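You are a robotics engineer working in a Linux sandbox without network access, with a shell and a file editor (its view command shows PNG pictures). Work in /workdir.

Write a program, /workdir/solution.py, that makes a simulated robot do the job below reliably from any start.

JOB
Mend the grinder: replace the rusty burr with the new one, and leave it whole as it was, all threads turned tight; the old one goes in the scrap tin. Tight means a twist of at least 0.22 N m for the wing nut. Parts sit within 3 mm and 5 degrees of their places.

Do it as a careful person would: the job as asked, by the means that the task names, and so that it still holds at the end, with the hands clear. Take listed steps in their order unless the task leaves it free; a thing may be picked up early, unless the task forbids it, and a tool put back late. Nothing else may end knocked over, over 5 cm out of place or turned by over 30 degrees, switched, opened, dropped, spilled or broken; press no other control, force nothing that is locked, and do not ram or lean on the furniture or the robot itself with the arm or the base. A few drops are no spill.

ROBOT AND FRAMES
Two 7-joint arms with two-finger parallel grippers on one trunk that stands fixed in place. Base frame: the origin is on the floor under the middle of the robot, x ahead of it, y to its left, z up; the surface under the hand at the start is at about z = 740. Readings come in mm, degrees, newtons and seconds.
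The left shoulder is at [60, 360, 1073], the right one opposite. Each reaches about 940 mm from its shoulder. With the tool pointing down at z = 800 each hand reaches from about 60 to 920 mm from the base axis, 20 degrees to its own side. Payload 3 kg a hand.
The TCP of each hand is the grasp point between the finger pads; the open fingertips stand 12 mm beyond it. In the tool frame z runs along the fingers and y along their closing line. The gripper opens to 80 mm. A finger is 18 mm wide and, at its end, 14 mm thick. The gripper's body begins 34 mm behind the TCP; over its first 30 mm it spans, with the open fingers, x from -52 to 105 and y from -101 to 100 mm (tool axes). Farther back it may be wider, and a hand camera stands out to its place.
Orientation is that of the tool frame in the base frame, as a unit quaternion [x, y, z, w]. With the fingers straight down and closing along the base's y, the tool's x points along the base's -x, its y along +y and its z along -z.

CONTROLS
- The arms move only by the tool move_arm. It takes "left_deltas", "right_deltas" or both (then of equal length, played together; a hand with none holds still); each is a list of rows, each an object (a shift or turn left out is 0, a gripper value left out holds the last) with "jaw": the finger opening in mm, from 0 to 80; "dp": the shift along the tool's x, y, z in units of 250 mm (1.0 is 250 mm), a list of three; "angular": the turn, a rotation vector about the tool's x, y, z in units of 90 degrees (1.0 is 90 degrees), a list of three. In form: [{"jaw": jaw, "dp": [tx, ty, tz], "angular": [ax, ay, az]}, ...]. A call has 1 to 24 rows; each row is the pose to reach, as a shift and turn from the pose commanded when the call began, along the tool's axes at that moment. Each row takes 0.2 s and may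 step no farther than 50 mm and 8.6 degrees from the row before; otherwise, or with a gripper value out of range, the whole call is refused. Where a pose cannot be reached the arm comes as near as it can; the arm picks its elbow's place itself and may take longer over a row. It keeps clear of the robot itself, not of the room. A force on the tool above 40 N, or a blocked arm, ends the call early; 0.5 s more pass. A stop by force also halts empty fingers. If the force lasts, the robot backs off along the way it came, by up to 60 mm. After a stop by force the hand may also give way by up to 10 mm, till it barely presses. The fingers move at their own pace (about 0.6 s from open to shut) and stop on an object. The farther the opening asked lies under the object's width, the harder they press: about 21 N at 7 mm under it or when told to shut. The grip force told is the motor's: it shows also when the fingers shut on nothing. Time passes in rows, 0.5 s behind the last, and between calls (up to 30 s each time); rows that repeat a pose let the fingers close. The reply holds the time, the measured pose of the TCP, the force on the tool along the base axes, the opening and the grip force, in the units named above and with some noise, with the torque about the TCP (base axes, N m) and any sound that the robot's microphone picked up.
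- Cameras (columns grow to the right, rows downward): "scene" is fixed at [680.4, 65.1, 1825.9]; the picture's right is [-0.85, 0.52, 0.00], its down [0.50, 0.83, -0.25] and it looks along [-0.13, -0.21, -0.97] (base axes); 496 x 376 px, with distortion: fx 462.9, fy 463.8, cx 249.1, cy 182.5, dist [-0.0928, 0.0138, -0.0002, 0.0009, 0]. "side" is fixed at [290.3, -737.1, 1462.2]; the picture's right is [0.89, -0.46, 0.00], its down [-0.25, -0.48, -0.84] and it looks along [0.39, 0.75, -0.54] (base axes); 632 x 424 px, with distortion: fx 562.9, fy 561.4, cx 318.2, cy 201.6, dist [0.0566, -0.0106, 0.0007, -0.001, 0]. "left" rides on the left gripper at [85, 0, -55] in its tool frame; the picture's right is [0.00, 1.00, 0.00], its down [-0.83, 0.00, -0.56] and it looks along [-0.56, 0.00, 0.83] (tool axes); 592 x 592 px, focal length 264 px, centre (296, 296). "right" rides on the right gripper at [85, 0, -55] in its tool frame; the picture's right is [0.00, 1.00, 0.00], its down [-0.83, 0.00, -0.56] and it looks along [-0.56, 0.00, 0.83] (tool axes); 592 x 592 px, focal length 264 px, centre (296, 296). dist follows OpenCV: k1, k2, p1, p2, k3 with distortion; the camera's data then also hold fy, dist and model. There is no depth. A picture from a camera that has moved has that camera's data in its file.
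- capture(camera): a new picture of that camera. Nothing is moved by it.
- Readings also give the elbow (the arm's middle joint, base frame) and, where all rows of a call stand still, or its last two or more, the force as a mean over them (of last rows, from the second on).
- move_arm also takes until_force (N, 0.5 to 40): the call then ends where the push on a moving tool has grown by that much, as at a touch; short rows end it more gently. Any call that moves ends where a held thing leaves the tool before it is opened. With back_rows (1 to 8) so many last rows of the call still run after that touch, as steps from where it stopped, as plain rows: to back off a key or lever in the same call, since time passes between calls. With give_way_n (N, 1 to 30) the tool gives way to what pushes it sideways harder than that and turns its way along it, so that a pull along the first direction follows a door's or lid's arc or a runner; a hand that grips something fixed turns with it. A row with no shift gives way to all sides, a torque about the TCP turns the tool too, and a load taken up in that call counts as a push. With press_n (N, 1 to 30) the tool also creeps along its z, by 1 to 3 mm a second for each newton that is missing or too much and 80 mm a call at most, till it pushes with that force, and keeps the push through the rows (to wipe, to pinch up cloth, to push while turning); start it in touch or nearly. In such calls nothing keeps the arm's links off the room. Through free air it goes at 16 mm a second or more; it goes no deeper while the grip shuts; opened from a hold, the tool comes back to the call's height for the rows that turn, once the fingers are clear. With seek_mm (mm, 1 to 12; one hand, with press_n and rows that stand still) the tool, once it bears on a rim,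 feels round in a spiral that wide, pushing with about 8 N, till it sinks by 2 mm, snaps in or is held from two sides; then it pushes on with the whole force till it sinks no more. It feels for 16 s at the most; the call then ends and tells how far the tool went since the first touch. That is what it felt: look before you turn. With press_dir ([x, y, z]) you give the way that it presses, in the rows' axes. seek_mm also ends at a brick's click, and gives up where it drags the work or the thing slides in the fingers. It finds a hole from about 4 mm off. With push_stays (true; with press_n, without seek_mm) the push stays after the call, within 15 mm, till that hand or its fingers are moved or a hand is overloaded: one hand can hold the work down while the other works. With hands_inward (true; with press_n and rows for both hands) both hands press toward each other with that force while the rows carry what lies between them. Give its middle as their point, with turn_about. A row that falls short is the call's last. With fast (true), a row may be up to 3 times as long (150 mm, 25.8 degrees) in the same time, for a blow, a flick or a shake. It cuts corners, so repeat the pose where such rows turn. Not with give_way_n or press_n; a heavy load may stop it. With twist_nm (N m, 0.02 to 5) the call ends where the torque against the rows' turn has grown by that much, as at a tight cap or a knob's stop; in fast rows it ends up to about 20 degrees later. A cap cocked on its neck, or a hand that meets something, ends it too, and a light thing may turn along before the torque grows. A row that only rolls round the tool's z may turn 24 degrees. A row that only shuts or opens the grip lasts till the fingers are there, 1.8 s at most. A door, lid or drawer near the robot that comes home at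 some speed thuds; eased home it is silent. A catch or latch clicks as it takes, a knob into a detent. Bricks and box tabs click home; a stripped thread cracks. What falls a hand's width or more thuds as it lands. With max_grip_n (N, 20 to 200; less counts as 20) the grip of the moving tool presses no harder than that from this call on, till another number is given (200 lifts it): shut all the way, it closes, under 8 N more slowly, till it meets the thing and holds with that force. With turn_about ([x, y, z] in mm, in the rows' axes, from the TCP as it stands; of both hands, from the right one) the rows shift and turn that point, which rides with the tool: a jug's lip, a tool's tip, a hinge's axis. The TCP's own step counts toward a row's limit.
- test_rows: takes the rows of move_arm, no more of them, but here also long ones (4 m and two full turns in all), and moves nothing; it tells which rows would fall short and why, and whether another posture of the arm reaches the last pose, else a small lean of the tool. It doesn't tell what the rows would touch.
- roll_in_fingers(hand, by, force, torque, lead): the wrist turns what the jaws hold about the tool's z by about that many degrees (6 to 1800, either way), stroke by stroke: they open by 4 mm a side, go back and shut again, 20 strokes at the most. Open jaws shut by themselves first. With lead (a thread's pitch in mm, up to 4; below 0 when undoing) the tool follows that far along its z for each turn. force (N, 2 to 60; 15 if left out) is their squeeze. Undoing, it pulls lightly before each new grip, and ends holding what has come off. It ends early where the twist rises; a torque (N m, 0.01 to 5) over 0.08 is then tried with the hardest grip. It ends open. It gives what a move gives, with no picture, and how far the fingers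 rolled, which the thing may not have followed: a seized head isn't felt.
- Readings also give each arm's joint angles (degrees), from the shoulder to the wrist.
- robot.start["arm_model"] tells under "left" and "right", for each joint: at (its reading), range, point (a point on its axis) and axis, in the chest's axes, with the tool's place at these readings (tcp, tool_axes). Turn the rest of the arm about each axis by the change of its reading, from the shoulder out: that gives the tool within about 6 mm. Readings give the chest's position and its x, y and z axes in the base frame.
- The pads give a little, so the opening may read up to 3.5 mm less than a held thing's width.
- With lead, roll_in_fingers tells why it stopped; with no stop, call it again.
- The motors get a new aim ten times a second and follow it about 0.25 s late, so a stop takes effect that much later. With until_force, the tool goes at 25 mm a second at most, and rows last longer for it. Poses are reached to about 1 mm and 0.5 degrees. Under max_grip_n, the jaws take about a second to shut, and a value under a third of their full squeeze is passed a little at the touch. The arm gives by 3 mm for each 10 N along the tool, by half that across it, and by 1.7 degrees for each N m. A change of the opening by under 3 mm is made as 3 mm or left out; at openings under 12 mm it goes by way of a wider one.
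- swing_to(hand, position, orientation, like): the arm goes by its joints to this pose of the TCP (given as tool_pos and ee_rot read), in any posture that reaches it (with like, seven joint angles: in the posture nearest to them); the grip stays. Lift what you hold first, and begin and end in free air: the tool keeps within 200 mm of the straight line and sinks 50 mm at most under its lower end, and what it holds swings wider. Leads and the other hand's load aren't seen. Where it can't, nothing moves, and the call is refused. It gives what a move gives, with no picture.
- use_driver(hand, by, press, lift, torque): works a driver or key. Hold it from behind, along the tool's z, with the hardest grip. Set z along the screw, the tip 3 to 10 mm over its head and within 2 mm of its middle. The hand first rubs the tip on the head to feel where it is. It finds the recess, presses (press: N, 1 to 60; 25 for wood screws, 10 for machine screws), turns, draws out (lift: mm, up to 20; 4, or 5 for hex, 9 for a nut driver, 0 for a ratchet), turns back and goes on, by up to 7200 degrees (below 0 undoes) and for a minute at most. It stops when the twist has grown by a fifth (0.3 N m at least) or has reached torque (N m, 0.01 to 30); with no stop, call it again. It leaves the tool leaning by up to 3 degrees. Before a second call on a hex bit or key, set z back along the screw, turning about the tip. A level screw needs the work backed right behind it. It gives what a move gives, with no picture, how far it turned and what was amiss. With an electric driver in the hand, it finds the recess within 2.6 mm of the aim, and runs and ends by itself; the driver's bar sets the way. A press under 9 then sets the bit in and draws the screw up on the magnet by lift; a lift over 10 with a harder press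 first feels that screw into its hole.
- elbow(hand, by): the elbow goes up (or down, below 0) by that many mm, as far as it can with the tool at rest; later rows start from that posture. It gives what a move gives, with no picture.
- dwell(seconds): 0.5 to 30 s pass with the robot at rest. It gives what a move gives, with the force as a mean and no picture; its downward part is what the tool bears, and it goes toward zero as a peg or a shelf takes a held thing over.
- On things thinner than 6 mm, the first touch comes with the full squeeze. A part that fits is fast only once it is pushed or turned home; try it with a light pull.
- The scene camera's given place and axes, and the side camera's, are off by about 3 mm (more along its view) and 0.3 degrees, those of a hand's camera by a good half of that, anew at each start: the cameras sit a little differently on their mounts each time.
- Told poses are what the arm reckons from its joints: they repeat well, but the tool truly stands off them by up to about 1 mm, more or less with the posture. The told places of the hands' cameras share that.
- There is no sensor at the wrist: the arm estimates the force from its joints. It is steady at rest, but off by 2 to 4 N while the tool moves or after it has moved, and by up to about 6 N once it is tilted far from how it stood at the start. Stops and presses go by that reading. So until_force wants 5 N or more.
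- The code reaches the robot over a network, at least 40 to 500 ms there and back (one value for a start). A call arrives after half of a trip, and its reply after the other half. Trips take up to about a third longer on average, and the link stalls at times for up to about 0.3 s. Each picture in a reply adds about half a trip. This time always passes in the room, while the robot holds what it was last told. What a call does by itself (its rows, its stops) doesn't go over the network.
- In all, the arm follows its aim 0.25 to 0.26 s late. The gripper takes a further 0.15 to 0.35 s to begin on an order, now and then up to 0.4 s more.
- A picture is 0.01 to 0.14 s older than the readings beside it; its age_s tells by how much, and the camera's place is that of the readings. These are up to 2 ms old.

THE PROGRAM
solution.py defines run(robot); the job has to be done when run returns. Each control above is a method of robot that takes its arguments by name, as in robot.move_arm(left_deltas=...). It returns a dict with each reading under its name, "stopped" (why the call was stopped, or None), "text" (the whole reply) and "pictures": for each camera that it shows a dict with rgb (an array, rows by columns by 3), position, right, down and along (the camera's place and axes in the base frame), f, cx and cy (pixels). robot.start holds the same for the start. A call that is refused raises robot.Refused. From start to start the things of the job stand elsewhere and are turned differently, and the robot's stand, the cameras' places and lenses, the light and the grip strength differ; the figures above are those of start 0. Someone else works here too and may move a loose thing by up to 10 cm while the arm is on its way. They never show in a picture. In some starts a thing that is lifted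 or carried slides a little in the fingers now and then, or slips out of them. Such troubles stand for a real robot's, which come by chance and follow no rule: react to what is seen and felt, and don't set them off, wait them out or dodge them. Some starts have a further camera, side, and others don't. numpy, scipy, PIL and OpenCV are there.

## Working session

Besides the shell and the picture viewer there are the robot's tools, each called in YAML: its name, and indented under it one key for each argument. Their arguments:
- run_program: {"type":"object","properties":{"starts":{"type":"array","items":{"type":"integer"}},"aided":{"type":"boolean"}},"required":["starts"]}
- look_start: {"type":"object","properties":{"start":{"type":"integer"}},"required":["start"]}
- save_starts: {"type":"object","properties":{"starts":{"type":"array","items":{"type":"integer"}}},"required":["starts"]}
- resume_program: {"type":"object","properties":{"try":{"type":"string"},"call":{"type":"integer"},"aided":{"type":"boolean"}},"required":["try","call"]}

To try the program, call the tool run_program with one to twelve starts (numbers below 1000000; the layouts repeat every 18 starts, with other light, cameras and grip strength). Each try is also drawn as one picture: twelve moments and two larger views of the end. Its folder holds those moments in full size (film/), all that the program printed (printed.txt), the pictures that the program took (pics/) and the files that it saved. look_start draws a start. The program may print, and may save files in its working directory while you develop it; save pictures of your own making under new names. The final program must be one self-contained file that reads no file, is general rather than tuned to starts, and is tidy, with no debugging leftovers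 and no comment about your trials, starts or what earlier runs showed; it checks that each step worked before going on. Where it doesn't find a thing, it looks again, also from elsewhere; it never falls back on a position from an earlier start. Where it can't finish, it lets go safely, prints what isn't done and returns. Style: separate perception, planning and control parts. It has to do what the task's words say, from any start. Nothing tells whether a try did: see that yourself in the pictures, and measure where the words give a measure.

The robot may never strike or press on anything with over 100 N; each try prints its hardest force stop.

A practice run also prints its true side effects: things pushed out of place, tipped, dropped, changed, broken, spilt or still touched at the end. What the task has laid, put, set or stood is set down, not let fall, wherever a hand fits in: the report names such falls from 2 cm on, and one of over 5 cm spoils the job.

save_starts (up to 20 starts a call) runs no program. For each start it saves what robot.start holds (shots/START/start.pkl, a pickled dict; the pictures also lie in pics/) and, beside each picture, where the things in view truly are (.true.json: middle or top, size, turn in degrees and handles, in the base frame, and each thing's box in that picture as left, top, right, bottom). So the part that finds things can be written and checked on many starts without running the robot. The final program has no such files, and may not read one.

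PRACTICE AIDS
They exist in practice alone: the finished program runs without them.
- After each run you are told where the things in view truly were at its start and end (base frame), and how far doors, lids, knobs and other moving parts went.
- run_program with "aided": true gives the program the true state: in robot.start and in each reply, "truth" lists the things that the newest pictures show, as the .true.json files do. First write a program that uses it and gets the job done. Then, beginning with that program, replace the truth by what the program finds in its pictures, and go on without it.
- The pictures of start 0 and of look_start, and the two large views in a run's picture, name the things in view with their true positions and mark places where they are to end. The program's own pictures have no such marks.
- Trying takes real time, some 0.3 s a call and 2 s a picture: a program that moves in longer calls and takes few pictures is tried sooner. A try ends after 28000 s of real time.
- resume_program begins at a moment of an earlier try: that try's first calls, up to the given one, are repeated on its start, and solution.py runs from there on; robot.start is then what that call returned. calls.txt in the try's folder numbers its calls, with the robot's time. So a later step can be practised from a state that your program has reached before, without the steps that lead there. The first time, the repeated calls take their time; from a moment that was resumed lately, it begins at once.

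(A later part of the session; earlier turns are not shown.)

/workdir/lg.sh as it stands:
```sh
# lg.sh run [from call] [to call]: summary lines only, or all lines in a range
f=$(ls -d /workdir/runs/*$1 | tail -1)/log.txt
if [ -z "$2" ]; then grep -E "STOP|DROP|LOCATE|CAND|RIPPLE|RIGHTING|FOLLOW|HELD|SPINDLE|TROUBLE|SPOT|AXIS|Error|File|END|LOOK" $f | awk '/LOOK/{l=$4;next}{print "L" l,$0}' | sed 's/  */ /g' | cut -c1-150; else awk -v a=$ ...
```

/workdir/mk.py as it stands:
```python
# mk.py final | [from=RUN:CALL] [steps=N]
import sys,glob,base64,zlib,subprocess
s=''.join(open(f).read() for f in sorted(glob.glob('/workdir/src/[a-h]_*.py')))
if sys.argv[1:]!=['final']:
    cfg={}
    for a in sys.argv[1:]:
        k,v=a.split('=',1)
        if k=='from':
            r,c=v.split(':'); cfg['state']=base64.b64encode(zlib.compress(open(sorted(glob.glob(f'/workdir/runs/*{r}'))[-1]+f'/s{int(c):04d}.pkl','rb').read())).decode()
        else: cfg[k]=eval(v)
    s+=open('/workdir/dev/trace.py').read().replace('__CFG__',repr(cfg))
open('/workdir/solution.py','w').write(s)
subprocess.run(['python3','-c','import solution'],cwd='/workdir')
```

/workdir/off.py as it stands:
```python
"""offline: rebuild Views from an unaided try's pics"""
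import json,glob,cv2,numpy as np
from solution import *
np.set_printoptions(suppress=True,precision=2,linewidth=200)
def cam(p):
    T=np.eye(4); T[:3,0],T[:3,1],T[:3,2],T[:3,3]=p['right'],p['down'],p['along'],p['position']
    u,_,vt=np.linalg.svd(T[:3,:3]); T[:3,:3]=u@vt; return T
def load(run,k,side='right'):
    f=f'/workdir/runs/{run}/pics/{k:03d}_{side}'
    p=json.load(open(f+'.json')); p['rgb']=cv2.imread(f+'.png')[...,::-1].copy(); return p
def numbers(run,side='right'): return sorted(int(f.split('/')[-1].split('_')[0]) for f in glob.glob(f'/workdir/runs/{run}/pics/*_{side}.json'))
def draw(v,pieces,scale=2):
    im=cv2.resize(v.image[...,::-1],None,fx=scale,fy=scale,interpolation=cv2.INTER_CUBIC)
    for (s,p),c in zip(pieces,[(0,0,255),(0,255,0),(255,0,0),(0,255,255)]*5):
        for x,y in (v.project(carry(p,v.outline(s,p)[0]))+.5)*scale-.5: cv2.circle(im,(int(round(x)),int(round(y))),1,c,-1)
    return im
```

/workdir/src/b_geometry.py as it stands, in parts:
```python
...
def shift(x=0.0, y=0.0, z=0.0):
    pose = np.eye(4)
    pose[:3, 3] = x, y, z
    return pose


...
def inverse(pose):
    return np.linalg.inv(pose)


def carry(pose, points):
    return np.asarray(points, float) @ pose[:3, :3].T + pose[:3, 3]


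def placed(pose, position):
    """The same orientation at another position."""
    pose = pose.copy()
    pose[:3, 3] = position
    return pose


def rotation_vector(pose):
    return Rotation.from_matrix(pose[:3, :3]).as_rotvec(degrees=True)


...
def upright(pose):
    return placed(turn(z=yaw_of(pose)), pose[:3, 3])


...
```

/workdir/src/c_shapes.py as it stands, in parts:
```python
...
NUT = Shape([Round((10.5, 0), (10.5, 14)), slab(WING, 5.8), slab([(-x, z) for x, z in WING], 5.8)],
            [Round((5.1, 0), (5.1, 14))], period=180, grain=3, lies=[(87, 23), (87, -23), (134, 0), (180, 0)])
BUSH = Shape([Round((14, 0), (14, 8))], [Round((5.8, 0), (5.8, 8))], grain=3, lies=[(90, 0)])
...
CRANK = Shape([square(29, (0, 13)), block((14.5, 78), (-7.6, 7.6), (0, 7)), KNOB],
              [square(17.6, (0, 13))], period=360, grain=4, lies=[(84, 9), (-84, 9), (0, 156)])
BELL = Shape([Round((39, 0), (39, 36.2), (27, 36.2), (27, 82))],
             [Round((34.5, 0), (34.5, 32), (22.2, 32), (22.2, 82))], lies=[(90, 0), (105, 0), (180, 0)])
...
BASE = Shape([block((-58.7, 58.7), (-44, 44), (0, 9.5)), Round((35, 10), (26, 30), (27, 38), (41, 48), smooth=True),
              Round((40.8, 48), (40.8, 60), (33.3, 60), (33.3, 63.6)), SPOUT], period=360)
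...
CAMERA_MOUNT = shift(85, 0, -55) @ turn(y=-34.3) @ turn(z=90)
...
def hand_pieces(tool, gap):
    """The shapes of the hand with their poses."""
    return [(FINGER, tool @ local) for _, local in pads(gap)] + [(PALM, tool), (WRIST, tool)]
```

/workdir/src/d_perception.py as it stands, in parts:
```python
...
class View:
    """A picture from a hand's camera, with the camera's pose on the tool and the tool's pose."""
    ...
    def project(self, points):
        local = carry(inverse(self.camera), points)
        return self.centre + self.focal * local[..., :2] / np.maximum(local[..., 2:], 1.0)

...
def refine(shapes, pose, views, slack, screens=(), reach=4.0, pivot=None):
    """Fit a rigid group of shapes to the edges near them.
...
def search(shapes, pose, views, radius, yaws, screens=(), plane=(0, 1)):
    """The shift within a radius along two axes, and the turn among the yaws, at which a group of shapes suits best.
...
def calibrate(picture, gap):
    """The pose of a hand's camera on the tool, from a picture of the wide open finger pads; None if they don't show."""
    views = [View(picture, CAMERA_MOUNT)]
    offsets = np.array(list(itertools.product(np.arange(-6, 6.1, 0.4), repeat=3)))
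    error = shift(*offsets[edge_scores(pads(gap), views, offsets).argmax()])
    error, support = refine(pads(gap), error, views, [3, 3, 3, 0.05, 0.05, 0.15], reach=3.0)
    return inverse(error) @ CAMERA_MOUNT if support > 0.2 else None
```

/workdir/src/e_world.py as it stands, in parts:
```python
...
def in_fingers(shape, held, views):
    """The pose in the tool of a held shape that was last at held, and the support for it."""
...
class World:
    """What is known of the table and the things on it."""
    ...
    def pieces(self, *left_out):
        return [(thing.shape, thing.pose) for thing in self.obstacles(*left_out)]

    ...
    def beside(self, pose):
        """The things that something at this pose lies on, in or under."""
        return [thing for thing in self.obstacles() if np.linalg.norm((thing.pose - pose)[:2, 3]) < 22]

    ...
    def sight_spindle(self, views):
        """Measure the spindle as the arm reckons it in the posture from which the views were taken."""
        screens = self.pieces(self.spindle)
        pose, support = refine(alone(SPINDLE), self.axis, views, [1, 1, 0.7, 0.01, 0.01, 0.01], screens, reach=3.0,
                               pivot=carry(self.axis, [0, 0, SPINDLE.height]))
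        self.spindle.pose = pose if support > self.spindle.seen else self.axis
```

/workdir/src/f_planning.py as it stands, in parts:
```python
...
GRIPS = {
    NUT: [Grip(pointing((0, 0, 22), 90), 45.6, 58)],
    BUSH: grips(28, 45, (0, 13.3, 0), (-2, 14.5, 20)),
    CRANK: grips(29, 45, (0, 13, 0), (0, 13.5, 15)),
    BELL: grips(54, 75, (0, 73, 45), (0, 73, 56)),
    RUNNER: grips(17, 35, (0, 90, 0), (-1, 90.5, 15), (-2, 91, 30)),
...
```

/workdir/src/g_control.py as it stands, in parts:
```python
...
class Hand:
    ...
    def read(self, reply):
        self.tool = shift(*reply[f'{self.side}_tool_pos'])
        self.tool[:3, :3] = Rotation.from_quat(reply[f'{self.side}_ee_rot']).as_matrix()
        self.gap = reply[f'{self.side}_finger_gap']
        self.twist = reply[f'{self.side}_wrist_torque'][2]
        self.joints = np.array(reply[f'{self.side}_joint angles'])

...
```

View /workdir/v/b.png

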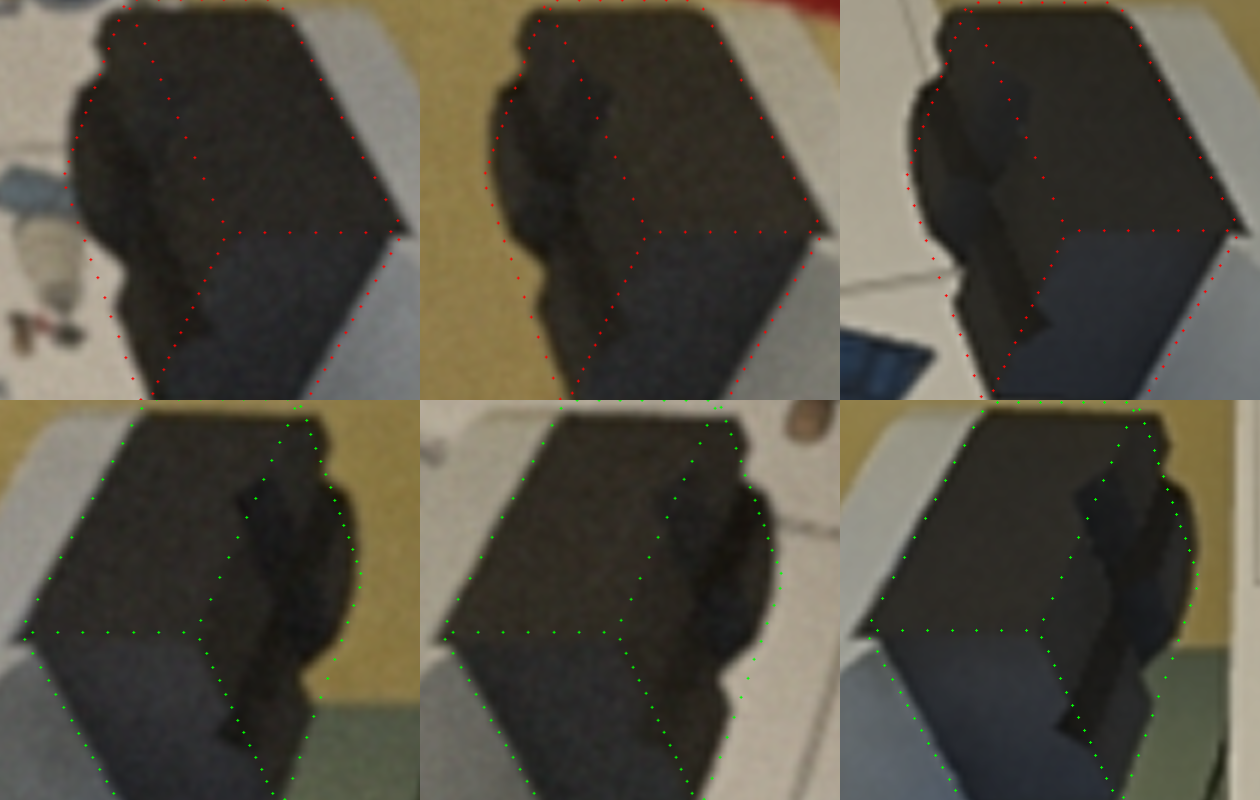

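```bash
cd /workdir && python3 - <<'E'
from off import *
import pickle
for run in ('037_start100','037_start102','034_start72','034_start77'):
    M=[]
    for f in sorted(glob.glob(f'runs/{run}/v*.pkl')):
        d=pickle.load(open(f,'rb')); t=inverse(d['tool'])@cam(d['pic'])
        M.append(np.r_[t[:3,3],rotation_vector(t@inverse(CAMERA_MOUNT))])
    M=np.array(M); print(run,len(M),'mean',M.mean(0),'sd',M.std(0),'max',np.abs(M-np.median(M,0)).max(0),'calib',d['mount'][:3,3])
    if '100' in run: print(M[:14])
E
sh lg.sh 037_start100 66 97 | cut -c1-150
```

```text
037_start100 42 mean [ 84.95  -0.59 -54.92  -0.07   0.11  -0.06] sd [0.49 0.37 0.17 0.05 0.07 0.05] max [0.96 1.43 0.38 0.19 0.14 0.1 ] calib [ 83.79   0.15 -53.36]
[[ 84.62  -1.07 -54.66  -0.08   0.11  -0.05]
 [ 84.3   -0.82 -54.7   -0.07   0.2   -0.09]
 [ 84.68  -0.79 -55.14  -0.11   0.21  -0.09]
 [ 83.94   0.17 -54.86  -0.03   0.21  -0.13]
 [ 84.95  -0.84 -55.08  -0.06   0.09  -0.07]
 [ 85.83  -0.28 -54.99  -0.01   0.09  -0.03]
 [ 84.72  -0.68 -55.03  -0.07   0.12  -0.09]
 [ 85.25  -0.92 -54.86  -0.12   0.1   -0.06]
 [ 85.18  -0.71 -54.97  -0.12   0.06  -0.06]
 [ 85.72  -0.17 -54.92  -0.05   0.04   0.03]
 [ 85.41  -0.38 -54.8   -0.11   0.04  -0.16]
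 [ 85.66  -0.7  -54.59  -0.1    0.    -0.14]
 [ 84.38   0.74 -54.98   0.12   0.2   -0.06]
 [ 84.39  -0.87 -55.27   0.01   0.16  -0.07]]
037_start102 77 mean [ 85.05   0.2  -54.74   0.02   0.09   0.  ] sd [0.46 0.62 0.34 0.06 0.07 0.05] max [1.42 2.06 1.2  0.17 0.16 0.11] calib [ 84.74  -0.19 -54.35]
034_start72 74 mean [ 84.93  -0.27 -54.92   0.01   0.1    0.05] sd [0.43 0.52 0.19 0.05 0.05 0.04] max [0.91 1.46 0.57 0.12 0.14 0.11] calib [ 86.11  -0.41 -54.95]
034_start77 77 mean [ 85.09  -0.16 -54.92   0.02   0.06  -0.02] sd [0.42 0.64 0.34 0.07 0.06 0.05] max [1.63 2.35 1.2  0.19 0.17 0.12] calib [ 85.77  -0.24 -53.93]
c66 188s park.take r [ 720.7 -190.1 955.4] y215 l0 e [-0.1 0.5 0.9] gap 45.2 F [ 1.3 0. -1.1] Tz -0.16 J-22,39,45,92,-30,62,-184 {'until_force': 14} 
c67 190s lay.look_from.travel r [ 720.5 -190.5 987.3] y215 l0 e [-0.3 0.1 0.7] gap 45.2 F [ 1.3 -1.2 -0.3] Tz -0.17 J-22,37,46,91,-28,65,-185 
c70 204s lay.look_from.travel r [ 569.5 -358.7 791.9] y45 l0 e [-0.4 1.4 0.3] gap 45.2 F [ 0.8 -1.8 0.6] Tz 0.16 J-22,26,20,134,-22,23,-29 
c71 204s LOOK 8
c71 204s HELD wing nut [0.48, 0.6] [-1.4 -0.1 2.5] [-0.2 -2.7 0.2] err [ 1.9 -1.3 -1.6] tyaw 135 ttilt 2
c72 207s park.empty_hand.lay r [ 568.8 -360.5 774.8] y45 l2 e [-0.2 0.3 0.6] gap 45.2 F [ 0.4 -0.6 -0.8] Tz 0.06 J-19,29,17,132,-25,24,-26 
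c73 211s park.empty_hand.lay r [ 568.8 -359.6 762.9] y45 l2 e [-0.2 1.2 4.7] gap 45.2 F [-0.3 -0.3 -0.1] Tz 0.15 J-18,30,15,131,-26,23,-26 {'until_for
c74 213s empty_hand.lay.release r [ 568.8 -359.6 762.9] y45 l2 e [-0.2 1.2 0. ] gap 58.2 F [-0.1 -0.3 -0.1] Tz 0.15 J-18,30,15,131,-26,23,-26 
c75 215s empty_hand.lay.release r [ 568.7 -360.3 797.6] y45 l2 e [-0.3 0.5 -0.3] gap 58.2 F [-0.6 -2.3 -0.6] Tz -0.23 J-21,25,19,133,-22,26,-28 {'unti
c76 215s LOOK 9
c76 215s FOLLOW wing nut True 0.59 [ 569.2 -359.4 739.4] y-45.4 t0.0 err [ 0.2 -2.4 -0.7] tyaw 135 ttilt 0
c76 215s STEP take off the bush
c77 219s approach.look_from.travel r [ 569. -359.7 976.3] y45 l3 e [-0. 1.1 0. ] gap 58.2 F [ 1. -0.8 -0.7] Tz -0.12 J-26,2,26,132,-3,49,-42 
c78 222s approach.look_from.travel r [ 720.4 -189.7 948. ] y90 l0 e [0.3 0.9 0.1] gap 45.2 F [-0.4 -0.6 0.7] Tz -0.15 J-12,35,32,93,-21,58,-63 
c79 222s LOOK 10
c79 222s FOLLOW bush True 0.61 [ 720. -190.3 904.8] y-90.1 t2.8 err [-0. -0.5 -1.2] tyaw -90 ttilt 5
c80 224s park.take r [ 719.7 -190.5 935. ] y90 l3 e [-0.2 0.4 0.9] gap 45.2 F [-0.1 -0.8 -0.2] Tz -0.04 J-14,35,33,95,-19,54,-64 
c81 229s park.take r [ 719.6 -190.2 917.4] y90 l3 e [-0.3 0.7 0.2] gap 45.2 F [-0.1 -0.9 1.5] Tz 0.04 J-13,37,32,96,-20,53,-64 {'until_force': 8} 
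c82 230s park.take r [ 719.5 -190.5 918.7] y90 l3 e [-0.4 0.4 0.6] gap 45.2 F [ 0.1 -1.6 0.8] Tz -0.08 J-13,36,32,96,-20,53,-64 
c83 232s park.take r [ 721. -190.3 917.4] y90 l3 e [ 0.7 1. -0.1] gap 45.2 F [-0.1 -0.9 0.5] Tz -0.05 J-13,37,32,96,-20,53,-64 
c84 233s park.take r [ 719.2 -191.2 918.4] y90 l3 e [-0.1 0.7 0.1] gap 45.2 F [ 0. -1.4 0.1] Tz -0.09 J-13,36,32,96,-20,53,-64 
c85 235s park.take r [ 720.2 -190.9 918.5] y90 l3 e [0.2 0.7 0.5] gap 45.2 F [-1.1 -1.3 -0.3] Tz -0.15 J-13,37,32,96,-20,53,-64 
c86 237s park.take.shut r [ 720.2 -190.9 918.5] y90 l3 e [0.2 0.7 0.5] gap 26.8 F [-1.1 -1.3 -0.3] Tz -0.15 J-13,37,32,96,-20,53,-64 
c87 238s park.take r [ 720.1 -189.9 918.7] y90 l0 e [-0.2 0.3 0.2] gap 26.8 F [ 0.5 -0.1 1.3] Tz -0.19 J-11,37,31,94,-22,55,-62 
c88 240s park.take r [ 720.4 -189.2 947.3] y90 l0 e [0.1 1. 0.2] gap 26.8 F [-0.7 0.2 -0.3] Tz -0.26 J-12,34,32,94,-20,58,-63 {'until_force': 14} 
c89 243s lay.look_from.travel r [ 720. -189.1 958.7] y90 l0 e [-0.3 1.1 0.4] gap 26.8 F [ 0.2 -1.7 -0.8] Tz -0.09 J-12,34,32,93,-20,59,-64 
c90 248s lay.look_from.travel r [550.5 -38.8 783.8] y75 l0 e [0.5 1.2 0.5] gap 26.8 F [ 0.9 -1.1 0.3] Tz -0.09 J6,38,26,117,-30,32,-22 
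c91 248s LOOK 11
c91 248s HELD bush [0.53, 0.58] [-0.7 0. 1.7] [ 0. -3. -0.1] err [ 1.8 -0.6 -2.2] tyaw -105 ttilt 2
c92 250s park.empty_hand.lay r [549.6 -39.4 764.4] y75 l3 e [-0.2 1.2 -0.3] gap 26.8 F [ 1.7 -1.3 -1.2] Tz -0.03 J8,40,24,114,-32,34,-20 
c93 252s park.empty_hand.lay r [549.5 -40.4 765.5] y75 l3 e [-0.6 1.4 0.5] gap 26.8 F [-0.1 -0.1 -1.6] Tz -0.04 J8,40,24,114,-32,34,-20 
c94 256s park.empty_hand.lay r [550. -40.7 752.7] y75 l3 e [-0.1 1.1 3.7] gap 26.8 F [ 0.3 -1.4 0.3] Tz 0.1 J9,42,23,114,-33,33,-20 {'until_force': 6.
c95 257s empty_hand.lay.release r [550. -40.8 752.7] y75 l3 e [-0.1 1. 0. ] gap 44.8 F [ 0.4 -1.4 0.3] Tz 0.11 J9,42,23,114,-33,33,-20 
c96 260s empty_hand.lay.release r [550.2 -40.7 788.1] y75 l3 e [0.1 1.1 0.4] gap 44.8 F [ 0.5 0.2 -0.7] Tz -0.16 J7,37,26,116,-30,36,-21 {'until_force
c97 260s LOOK 12
c97 260s FOLLOW bush True 0.6 [550.3 -39.8 737.5] y75.3 t0.0 err [ 1.3 0.2 -2.5] tyaw -105 ttilt 0
c97 260s STEP take off the crank
```

```bash
cd /workdir && cat > mt.py <<'E'
from off import *
import pickle,sys
def study(run,extra=()):
    S=pickle.load(open(sorted(glob.glob(f'runs/{run}/s*.pkl'))[2],'rb'))
    P={k:v[0] for k,v in S['poses'].items()}; ax=S['axis']
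    true=placed(ax,[round(ax[0,3],-1),round(ax[1,3],-1),740.0])
    rows=[]
    for n in (4,5,6):
        d=pickle.load(open(f'runs/{run}/v{n:03d}.pkl','rb')); p=d['pic']; p['rgb']=cv2.imdecode(p['png'],1)
        for name,tool in (('read',d['tool']),('cam',cam(p)@inverse(CAMERA_MOUNT))):
            v=View(p,d['mount'],tool,hand_pieces(tool,80)[:3])
            g=[(s,inverse(ax)@P[k]) for k,s in (('grinder',BASE),('bell',BELL),('crank',CRANK),('bush',BUSH),('wing nut',NUT))]
            q,sup=refine(g,true,[v],[4,4,4,1,1,1],reach=5.0,pivot=carry(true,[0,0,120]))
            m=inverse(tool)@true@inverse(q)@v.camera
            rows.append((name,np.r_[m[:3,3],rotation_vector(m@inverse(CAMERA_MOUNT)),sup]))
    print(run,'calib',d['mount'][:3,3],'axis',ax[:3,3])
    for name in ('read','cam'):
        R=np.array([r for k,r in rows if k==name]); print('   ',name,R.mean(0),'sd',R.std(0))
for r in sys.argv[1:]: study(r)
E
python3 mt.py 037_start100 037_start102 034_start72 034_start77 034_start69 033_start60 033_start62
```

```text
037_start100 calib [ 83.79   0.15 -53.36] axis [ 720.12 -190.64  739.65]
    read [ 84.38   0.09 -53.85  -0.06  -0.17  -0.02   0.6 ] sd [0.9  0.43 0.66 0.11 0.21 0.17 0.03]
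    cam [ 84.45   0.39 -53.88  -0.02  -0.29   0.05   0.61] sd [1.66 0.84 0.63 0.12 0.25 0.13 0.03]
037_start102 calib [ 84.74  -0.19 -54.35] axis [ 669.76 -189.92  740.22]
    read [ 85.03   0.01 -54.32   0.05  -0.05   0.08   0.65] sd [0.69 0.29 0.15 0.04 0.21 0.07 0.02]
    cam [ 84.76  -0.32 -54.42  -0.    -0.13   0.09   0.66] sd [0.82 0.68 0.13 0.06 0.16 0.09 0.02]
034_start72 calib [ 86.11  -0.41 -54.95] axis [ 670.05 -190.02  740.27]
    read [ 86.91  -0.43 -54.51  -0.02  -0.29  -0.04   0.63] sd [0.51 0.17 0.15 0.11 0.15 0.11 0.02]
    cam [ 86.96  -0.46 -54.32  -0.08  -0.42  -0.08   0.63] sd [0.15 0.61 0.09 0.06 0.12 0.09 0.02]
034_start77 calib [ 85.77  -0.24 -53.93] axis [ 670.1  -139.91  739.93]
    read [ 85.97  -0.19 -53.56   0.14  -0.21  -0.01   0.68] sd [0.26 0.24 0.08 0.08 0.11 0.15 0.02]
    cam [ 86.03   0.06 -53.69   0.14  -0.26  -0.06   0.69] sd [0.53 0.32 0.11 0.15 0.15 0.15 0.02]
034_start69 calib [ 86.93  -0.4  -58.07] axis [720.14   9.82 739.87]
    read [ 87.17  -0.74 -58.3   -0.13  -0.03  -0.12   0.7 ] sd [0.52 0.14 0.05 0.05 0.12 0.1  0.03]
    cam [ 86.94  -0.53 -58.38  -0.11  -0.12  -0.13   0.69] sd [1.01 0.28 0.13 0.07 0.13 0.09 0.03]
033_start60 calib [ 85.79   1.19 -57.52] axis [ 670.35 -189.82  740.41]
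    read [ 86.6    1.41 -56.83   0.17  -0.32  -0.03   0.68] sd [0.41 0.31 0.26 0.06 0.25 0.14 0.02]
    cam [ 86.48   1.62 -56.7    0.17  -0.44  -0.12   0.68] sd [0.71 0.11 0.16 0.05 0.12 0.15 0.02]
033_start62 calib [ 84.31   0.01 -54.55] axis [720.27   9.38 740.18]
    read [ 84.6   -0.34 -54.32  -0.26  -0.12  -0.12   0.66] sd [0.58 0.37 0.15 0.07 0.12 0.16 0.02]
    cam [ 84.45  -0.09 -54.31  -0.21  -0.24  -0.1    0.66] sd [1.17 0.67 0.03 0.08 0.16 0.1  0.02]
```

```bash
cd /workdir && cat > zs.py <<'E'
import glob,re,numpy as np
seat={'new burr':64,'runner':77,'bell':60,'crank':152,'bush':165}
R={k:[] for k in seat}
for f in sorted(glob.glob('runs/02[234]_*/log.txt')+glob.glob('runs/03[347]_*/log.txt')):
    L=open(f).read().split('\n'); ax=None; sp=None
    for i,l in enumerate(L):
        if 'AXIS' in l: ax=np.array(re.search(r'\[(.*?)\]',l).group(1).split(),float)
        if 'SPINDLE' in l and 'ONSP' not in l: sp=eval(l[l.index('['):])
        m=re.search(r'FOLLOW (.*) True \S+ \[(.*?)\]',l)
        if m and m.group(1) in seat and 'fit.release' in L[i-2]:
            p=np.array(m.group(2).split(),float)-ax-[0,0,seat[m.group(1)]]
            R[m.group(1)].append((p[2],sp[2],np.hypot(*p[:2]),f.split('/')[1][9:]))
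for k,v in R.items():
    a=np.array([x[:3] for x in v]); print(k,len(v),'dz %.2f+-%.2f [%.1f %.1f]'%(a[:,0].mean(),a[:,0].std(),a[:,0].min(),a[:,0].max()),'spindle dz %.2f+-%.2f'%(a[:,1].mean(),a[:,1].std()),'diff %.2f+-%.2f'%((a[:,0]-a[:,1]).mean(),(a[:,0]-a[:,1]).std()),'xy max %.1f'%a[:,2].max())
print(sorted((round(x[0],1),x[1],x[3]) for x in R['bell']))
E
python3 zs.py
```

```text
new burr 48 dz 0.42+-0.36 [-0.4 1.3] spindle dz -0.12+-0.24 diff 0.54+-0.36 xy max 1.7
runner 48 dz -0.50+-0.41 [-1.3 0.5] spindle dz -0.08+-0.19 diff -0.42+-0.42 xy max 1.4
bell 48 dz -0.26+-0.30 [-1.2 0.3] spindle dz -0.01+-0.09 diff -0.24+-0.29 xy max 1.3
crank 47 dz 0.20+-0.33 [-0.4 1.0] spindle dz -0.17+-0.29 diff 0.37+-0.25 xy max 1.2
bush 47 dz 0.11+-0.32 [-0.6 0.8] spindle dz -0.11+-0.26 diff 0.22+-0.30 xy max 1.4
[(np.float64(-1.2), 0.0, '38'), (np.float64(-0.8), 0.0, '71'), (np.float64(-0.7), -0.62, '46'), (np.float64(-0.6), 0.0, '39'), (np.float64(-0.6), 0.0, '44'), (np.float64(-0.6), 0.0, '53'), (np.float64(-0.6), 0.0, '75'), (np.float64(-0.5), -0.0, '40'), (np.float64(-0.5), 0.0, '50'), (np.float64(-0.5), -0.0, '64'), (np.float64(-0.5), 0.0, '73'), (np.float64(-0.5), 0.0, '78'), (np.float64(-0.4), 0.0, '11'), (np.float64(-0.4), 0.0, '13'), (np.float64(-0.4), 0.0, '36'), (np.float64(-0.4), 0.0, '47'), (np.float64(-0.4), 0.0, '68'), (np.float64(-0.3), 0.0, '10'), (np.float64(-0.3), 0.0, '14'), (np.float64(-0.3), 0.0, '48'), (np.float64(-0.3), 0.0, '54'), (np.float64(-0.3), 0.0, '66'), (np.float64(-0.3), 0.0, '67'), (np.float64(-0.3), 0.0, '70'), (np.float64(-0.3), 0.0, '79'), (np.float64(-0.3), 0.0, '80'), (np.float64(-0.2), 0.0, '42'), (np.float64(-0.2), 0.0, '58'), (np.float64(-0.2), -0.0, '61'), (np.float64(-0.2), 0.0, '63'), (np.float64(-0.2), 0.0, '74'), (np.float64(-0.1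), 0.0, '43'), (np.float64(-0.1), 0.0, '65'), (np.float64(-0.1), 0.0, '69'), (np.float64(0.0), 0.0, '102'), (np.float64(0.0), 0.0, '41'), (np.float64(0.0), 0.0, '45'), (np.float64(0.0), 0.0, '49'), (np.float64(0.0), 0.0, '57'), (np.float64(0.0), 0.0, '60'), (np.float64(0.0), 0.0, '72'), (np.float64(0.1), 0.0, '52'), (np.float64(0.1), 0.0, '76'), (np.float64(0.1), 0.0, '77'), (np.float64(0.2), 0.0, '56'), (np.float64(0.2), 0.0, '62'), (np.float64(0.3), 0.0, '37'), (np.float64(0.3), 0.0, '59')]
```

```bash
cd /workdir && cat > mc2.py <<'E'
from off import *
import pickle,sys
for run in sys.argv[1:]:
    print(run)
    for f in sorted(glob.glob(f'runs/{run}/v*.pkl'))[:20]:
        d=pickle.load(open(f,'rb')); p=d['pic']; p['rgb']=cv2.imdecode(p['png'],1)
        m=calibrate(p,d['gap'])
        print('  ',f[-7:-4],d['tag'][-22:],d['gap'],None if m is None else m[:3,3],p['f'],p['cx'],p.get('age_s'))
E
python3 mc2.py 037_start100
```

```text
037_start100
   001 survey.look_from 80.0 [ 83.83   0.2  -53.36] 263.6 296.0 0.022
   002 survey.look_from 20.4 [ 84.78  -0.16 -53.59] 263.6 296.0 0.045
   003 survey.look_from 80.0 [ 83.79   0.15 -53.34] 263.6 296.0 0.04
   004 rinder_views.look_from 80.0 [ 83.7    0.08 -53.3 ] 263.6 296.0 0.031
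   005 rinder_views.look_from 80.0 [ 83.91   0.19 -53.46] 263.6 296.0 0.039
   006 rinder_views.look_from 80.0 [ 83.76   0.11 -53.4 ] 263.6 296.0 0.043
   007 ake.approach.look_from 58.0 [ 84.33   0.17 -53.66] 263.6 296.0 0.029
   008 pty_hand.lay.look_from 45.2 [ 84.61   0.14 -53.66] 263.6 296.0 0.037
   009 empty_hand.lay.release 58.2 [ 84.17   0.13 -53.49] 263.6 296.0 0.048
   010 ake.approach.look_from 45.2 [ 84.62   0.31 -53.62] 263.6 296.0 0.033
   011 pty_hand.lay.look_from 26.8 [ 86.57   0.21 -54.74] 263.6 296.0 0.041
   012 empty_hand.lay.release 44.8 [ 84.06   0.23 -53.29] 263.6 296.0 0.039
   013 ake.approach.look_from 44.8 [ 84.4    0.27 -53.48] 263.6 296.0 0.038
   014 search_views.look_from 80.0 [ 83.76   0.12 -53.41] 263.6 296.0 0.02
   015 .close_views.look_from 80.0 [ 83.83   0.15 -53.33] 263.6 296.0 0.033
   016 .close_views.look_from 80.0 [ 83.73   0.11 -53.38] 263.6 296.0 0.022
   017 .close_views.look_from 80.0 [ 83.82   0.08 -53.47] 263.6 296.0 0.028
   018 .close_views.look_from 80.0 [ 83.77  -0.07 -53.27] 263.6 296.0 0.049
   019 search_views.look_from 80.0 [ 83.76   0.12 -53.4 ] 263.6 296.0 0.044
   020 .close_views.look_from 80.0 [ 83.72   0.03 -53.31] 263.6 296.0 0.032
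```

```bash
cd /workdir && python3 mc2.py 037_start102 | sed -n '2,14p' | cut -c1-70; python3 - <<'E'
from off import *
import pickle
T=[]
for run,n in (('037_start100',11),('037_start100',12),('037_start100',8)):
    d=pickle.load(open(f'runs/{run}/v{n:03d}.pkl','rb')); p=d['pic']; p['rgb']=cv2.imdecode(p['png'],1)
    v=View(p,d['mount'],d['tool'],hand_pieces(d['tool'],d['gap'])[:3]); s=BUSH if n>8 else NUT
    if d['part']: pose=d['tool']@d['held']; fit=d['tool']@in_fingers(s,d['held'],[v])[0]
    else:
        pose=placed(d['poses']['bush'],[549,-40,740]); pose=upright(pose); fit=placed(pose,[550.3,-39.8,737.5])
    im=draw(v,[(s,pose),(s,fit)],4); u=v.project(carry(pose,s.middle))*4
    T.append(cv2.getRectSubPix(im,(440 if n>8 else 600,440),tuple(map(float,u))))
cv2.imwrite('v/b.png',np.hstack(T))
E
```

```text
   001 survey.look_from 80.1 [ 84.78  -0.16 -54.32] 263.6 296.0 0.03
   002 survey.look_from 20.2 [ 87.46  -0.17 -55.9 ] 263.6 296.0 0.021
   003 survey.look_from 79.6 [ 84.76  -0.2  -54.34] 263.6 296.0 0.05
   004 rinder_views.look_from 79.6 [ 84.74  -0.18 -54.38] 263.6 296.0 
   005 rinder_views.look_from 79.6 [ 84.69  -0.26 -54.36] 263.6 296.0 
   006 rinder_views.look_from 79.6 [ 84.67  -0.19 -54.35] 263.6 296.0 
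   007 ake.approach.look_from 57.5 [ 85.16  -0.16 -54.57] 263.6 296.0 
   008 pty_hand.lay.look_from 45.1 [ 85.24  -0.26 -54.56] 263.6 296.0 
   009 empty_hand.lay.release 58.1 [ 85.1   -0.16 -54.53] 263.6 296.0 
   010 ake.approach.look_from 45.1 [ 85.07  -0.09 -54.47] 263.6 296.0 
   011 pty_hand.lay.look_from 26.5 [ 86.56  -0.07 -55.35] 263.6 296.0 
   012 empty_hand.lay.release 44.5 [ 85.78  -0.05 -54.89] 263.6 296.0 
   013 ake.approach.look_from 44.5 [ 85.52  -0.16 -54.73] 263.6 296.0 
```

View /workdir/v/b.png

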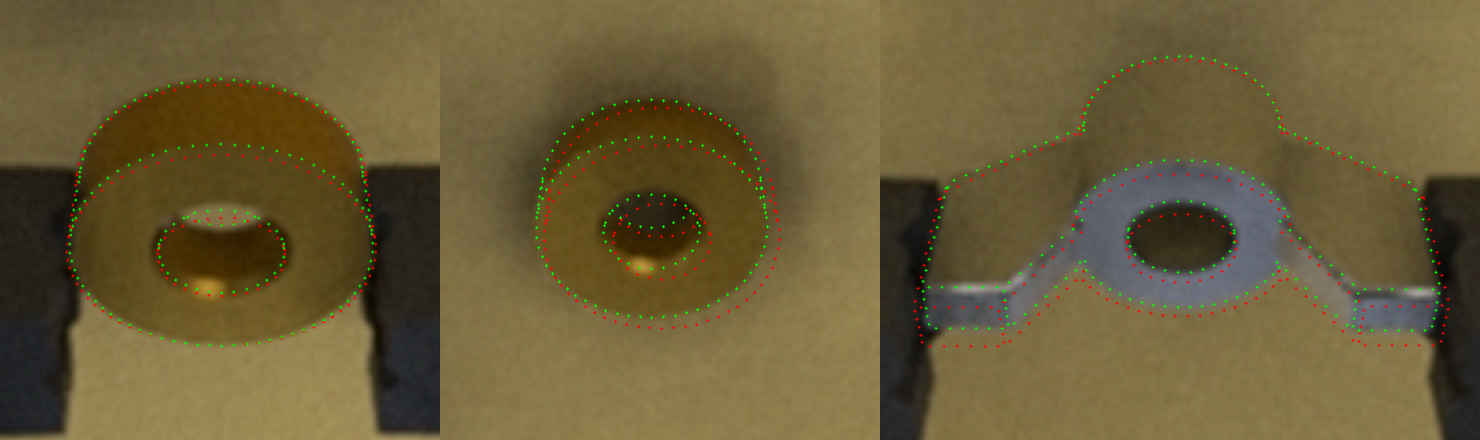

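```bash
cd /workdir && cat > reg.py <<'E'
from off import *
import pickle,sys,re
from multiprocessing import Pool
SH={t.name:t for t in World().things}
def view(d):
    p=d['pic']; p['rgb']=cv2.imdecode(p['png'],1)
    return View(p,d['mount'],d['tool'],hand_pieces(d['tool'],d['gap'])[:3]+([(SH[d['part']].shape,d['tool']@d['held'])] if d['part'] else []))
def world(d):
    w=World(); w.axis,w.table=d['axis'],d['table']
    for t in w.things: t.pose=d['poses'][t.name]
    return w
def register(w,views):
    on=w.beside(w.axis)
    group=[(t.shape,placed(upright(inverse(w.axis)@t.pose),[0,0,t.seat])) for t in on]
    return refine(group,w.axis,views,[1.5,1.5,2,.01,.01,.01],w.pieces(*on),reach=6.0)
def one(run):
    out=[]; fs=sorted(glob.glob(f'{run}/v*.pkl')); D=[pickle.load(open(f,'rb')) for f in fs]
    for a,b in zip(D,D[1:]):
        if 'line_up.look_from' in a['tag'] and b['tag'].endswith('line_up'):
            w=world(b); V=[view(a),view(b)]; q,s=register(w,V)
            w.sight_spindle(V); old=(w.spindle.pose-w.axis)[:3,3]
            out.append((b['part'],np.r_[(q-w.axis)[:3,3],s,old]))
    return out
if __name__=='__main__':
    R=sum(Pool(6).map(one,sorted(glob.glob('runs/03[34]_*'))),[])
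    for k in ('new burr','runner','bell','crank','bush','wing nut'):
        A=np.array([r for n,r in R if n==k]); print(k,len(A),'group',A[:,:3].mean(0),A[:,:3].std(0),'max',np.abs(A[:,:3]).max(0),'sup min %.2f'%A[:,3].min(),'| spindle',A[:,4:].mean(0),A[:,4:].std(0),'unseen',(np.abs(A[:,4:]).sum(1)==0).sum())
    d=pickle.load(open('runs/037_start100/v010.pkl','rb')); w=world(d)
    for t in (w.crank,w.bush,w.nut,w.old_burr,w.bell): t.pose=None
    w.new_burr.pose=w.axis@shift(z=64)
    for ks in ((654,656),(624,626),(592,594),(561,563)):
        V=[]
        for k in ks:
            p=load('036_start100',k); tool=cam(p)@inverse(CAMERA_MOUNT); held=inverse(GRIPS[BELL][0].tool)
            V.append(View(p,d['mount'],tool,hand_pieces(tool,53)[:3]+[(BELL,tool@held)]))
        q,s=register(w,V); print(ks,(q-w.axis)[:3,3],s,in_fingers(BELL,held,V)[0][:3,3]-held[:3,3])
E
nproc; OMP_NUM_THREADS=1 python3 reg.py
```

```text
2
new burr 24 group [-0.18  0.31 -0.42] [0.22 0.46 0.35] max [0.65 1.23 1.07] sup min 0.53 | spindle [-0.16  0.29 -0.16] [0.21 0.47 0.21] unseen 0
runner 24 group [0.01 0.08 0.77] [0.41 0.69 0.54] max [0.83 1.49 2.04] sup min 0.42 | spindle [-0.08  0.26 -0.07] [0.28 0.37 0.15] unseen 1
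bell 24 group [-0.18  0.25 -0.29] [0.5  0.48 0.35] max [1.03 1.36 1.06] sup min 0.48 | spindle [0.01 0.03 0.  ] [0.07 0.16 0.  ] unseen 17
crank 24 group [ 0.12 -0.19 -0.23] [0.38 0.44 0.39] max [0.86 0.86 1.18] sup min 0.44 | spindle [-0.07 -0.04 -0.13] [0.17 0.26 0.27] unseen 0
bush 24 group [ 0.29 -0.05 -0.16] [0.4  0.3  0.44] max [0.99 0.62 0.93] sup min 0.37 | spindle [ 0.02  0.25 -0.1 ] [0.15 0.25 0.29] unseen 0
wing nut 24 group [-0.06 -0.1  -0.09] [0.47 0.39 0.51] max [0.92 1.06 0.93] sup min 0.43 | spindle [-0.23  0.11 -0.09] [0.31 0.2  0.28] unseen 0
(654, 656) [-1.07  0.59 -2.98] 0.48277892226226155 [-0.13  0.22  1.34]
(624, 626) [-1.11  1.   -3.08] 0.4970038559970653 [-0.89  0.07  1.14]
(592, 594) [-1.01  0.26 -2.58] 0.4771515675279138 [-0.15  0.34  0.15]
(561, 563) [-1.28  0.47 -2.85] 0.4698799263569471 [-0.1   0.37  0.24]
```

```bash
cd /workdir && ls && wc -l src/*.py && cat mk.sh && cat ed.py
```

```text
cal.py
data
dev
dm.py
dry.py
e1.py
e2.py
ed.py
fl.py
hp.py
kin.py
lg.sh
log.txt
mc.py
mc2.py
mc3.py
mcf
mcf_old
mk.py
mk.sh
mont.py
mounts.pkl
mt.py
o1.txt
o2.txt
off.py
pics
reg.py
rs.sh
runs
sheet.py
shots
solution.py
solution_035.py
src
src_bak1
src_bak2
start0
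summ.py
sv.py
t.out
t.py
t2.py
t3.py
t4.py
t5.py
t6.py
t7.py
tl.py
v
vis.py
zs.py
   28 src/a_head.py
  244 src/b_geometry.py
   42 src/c_shapes.py
  207 src/d_perception.py
  299 src/e_world.py
  344 src/f_planning.py
  140 src/g_control.py
  564 src/h_job.py
 1868 total
python3 /workdir/mk.py "$@"
import glob
def sub(old,new,count=1):
    hits=[f for f in sorted(glob.glob('/workdir/src/*.py')) if old in open(f).read()]
    assert len(hits)==1,(len(hits),old[:80])
    s=open(hits[0]).read(); assert count!=1 or s.count(old)==1,('many',old[:80])
    open(hits[0],'w').write(s.replace(old,new))
def span(a,b,new):
    hits=[f for f in sorted(glob.glob('/workdir/src/*.py')) if a in open(f).read()]
    assert len(hits)==1,(len(hits),a)
    s=open(hits[0]).read(); i=s.index(a); j=s.index(b,i+1) if b else len(s)
    open(hits[0],'w').write(s[:i]+new+s[j:])
```

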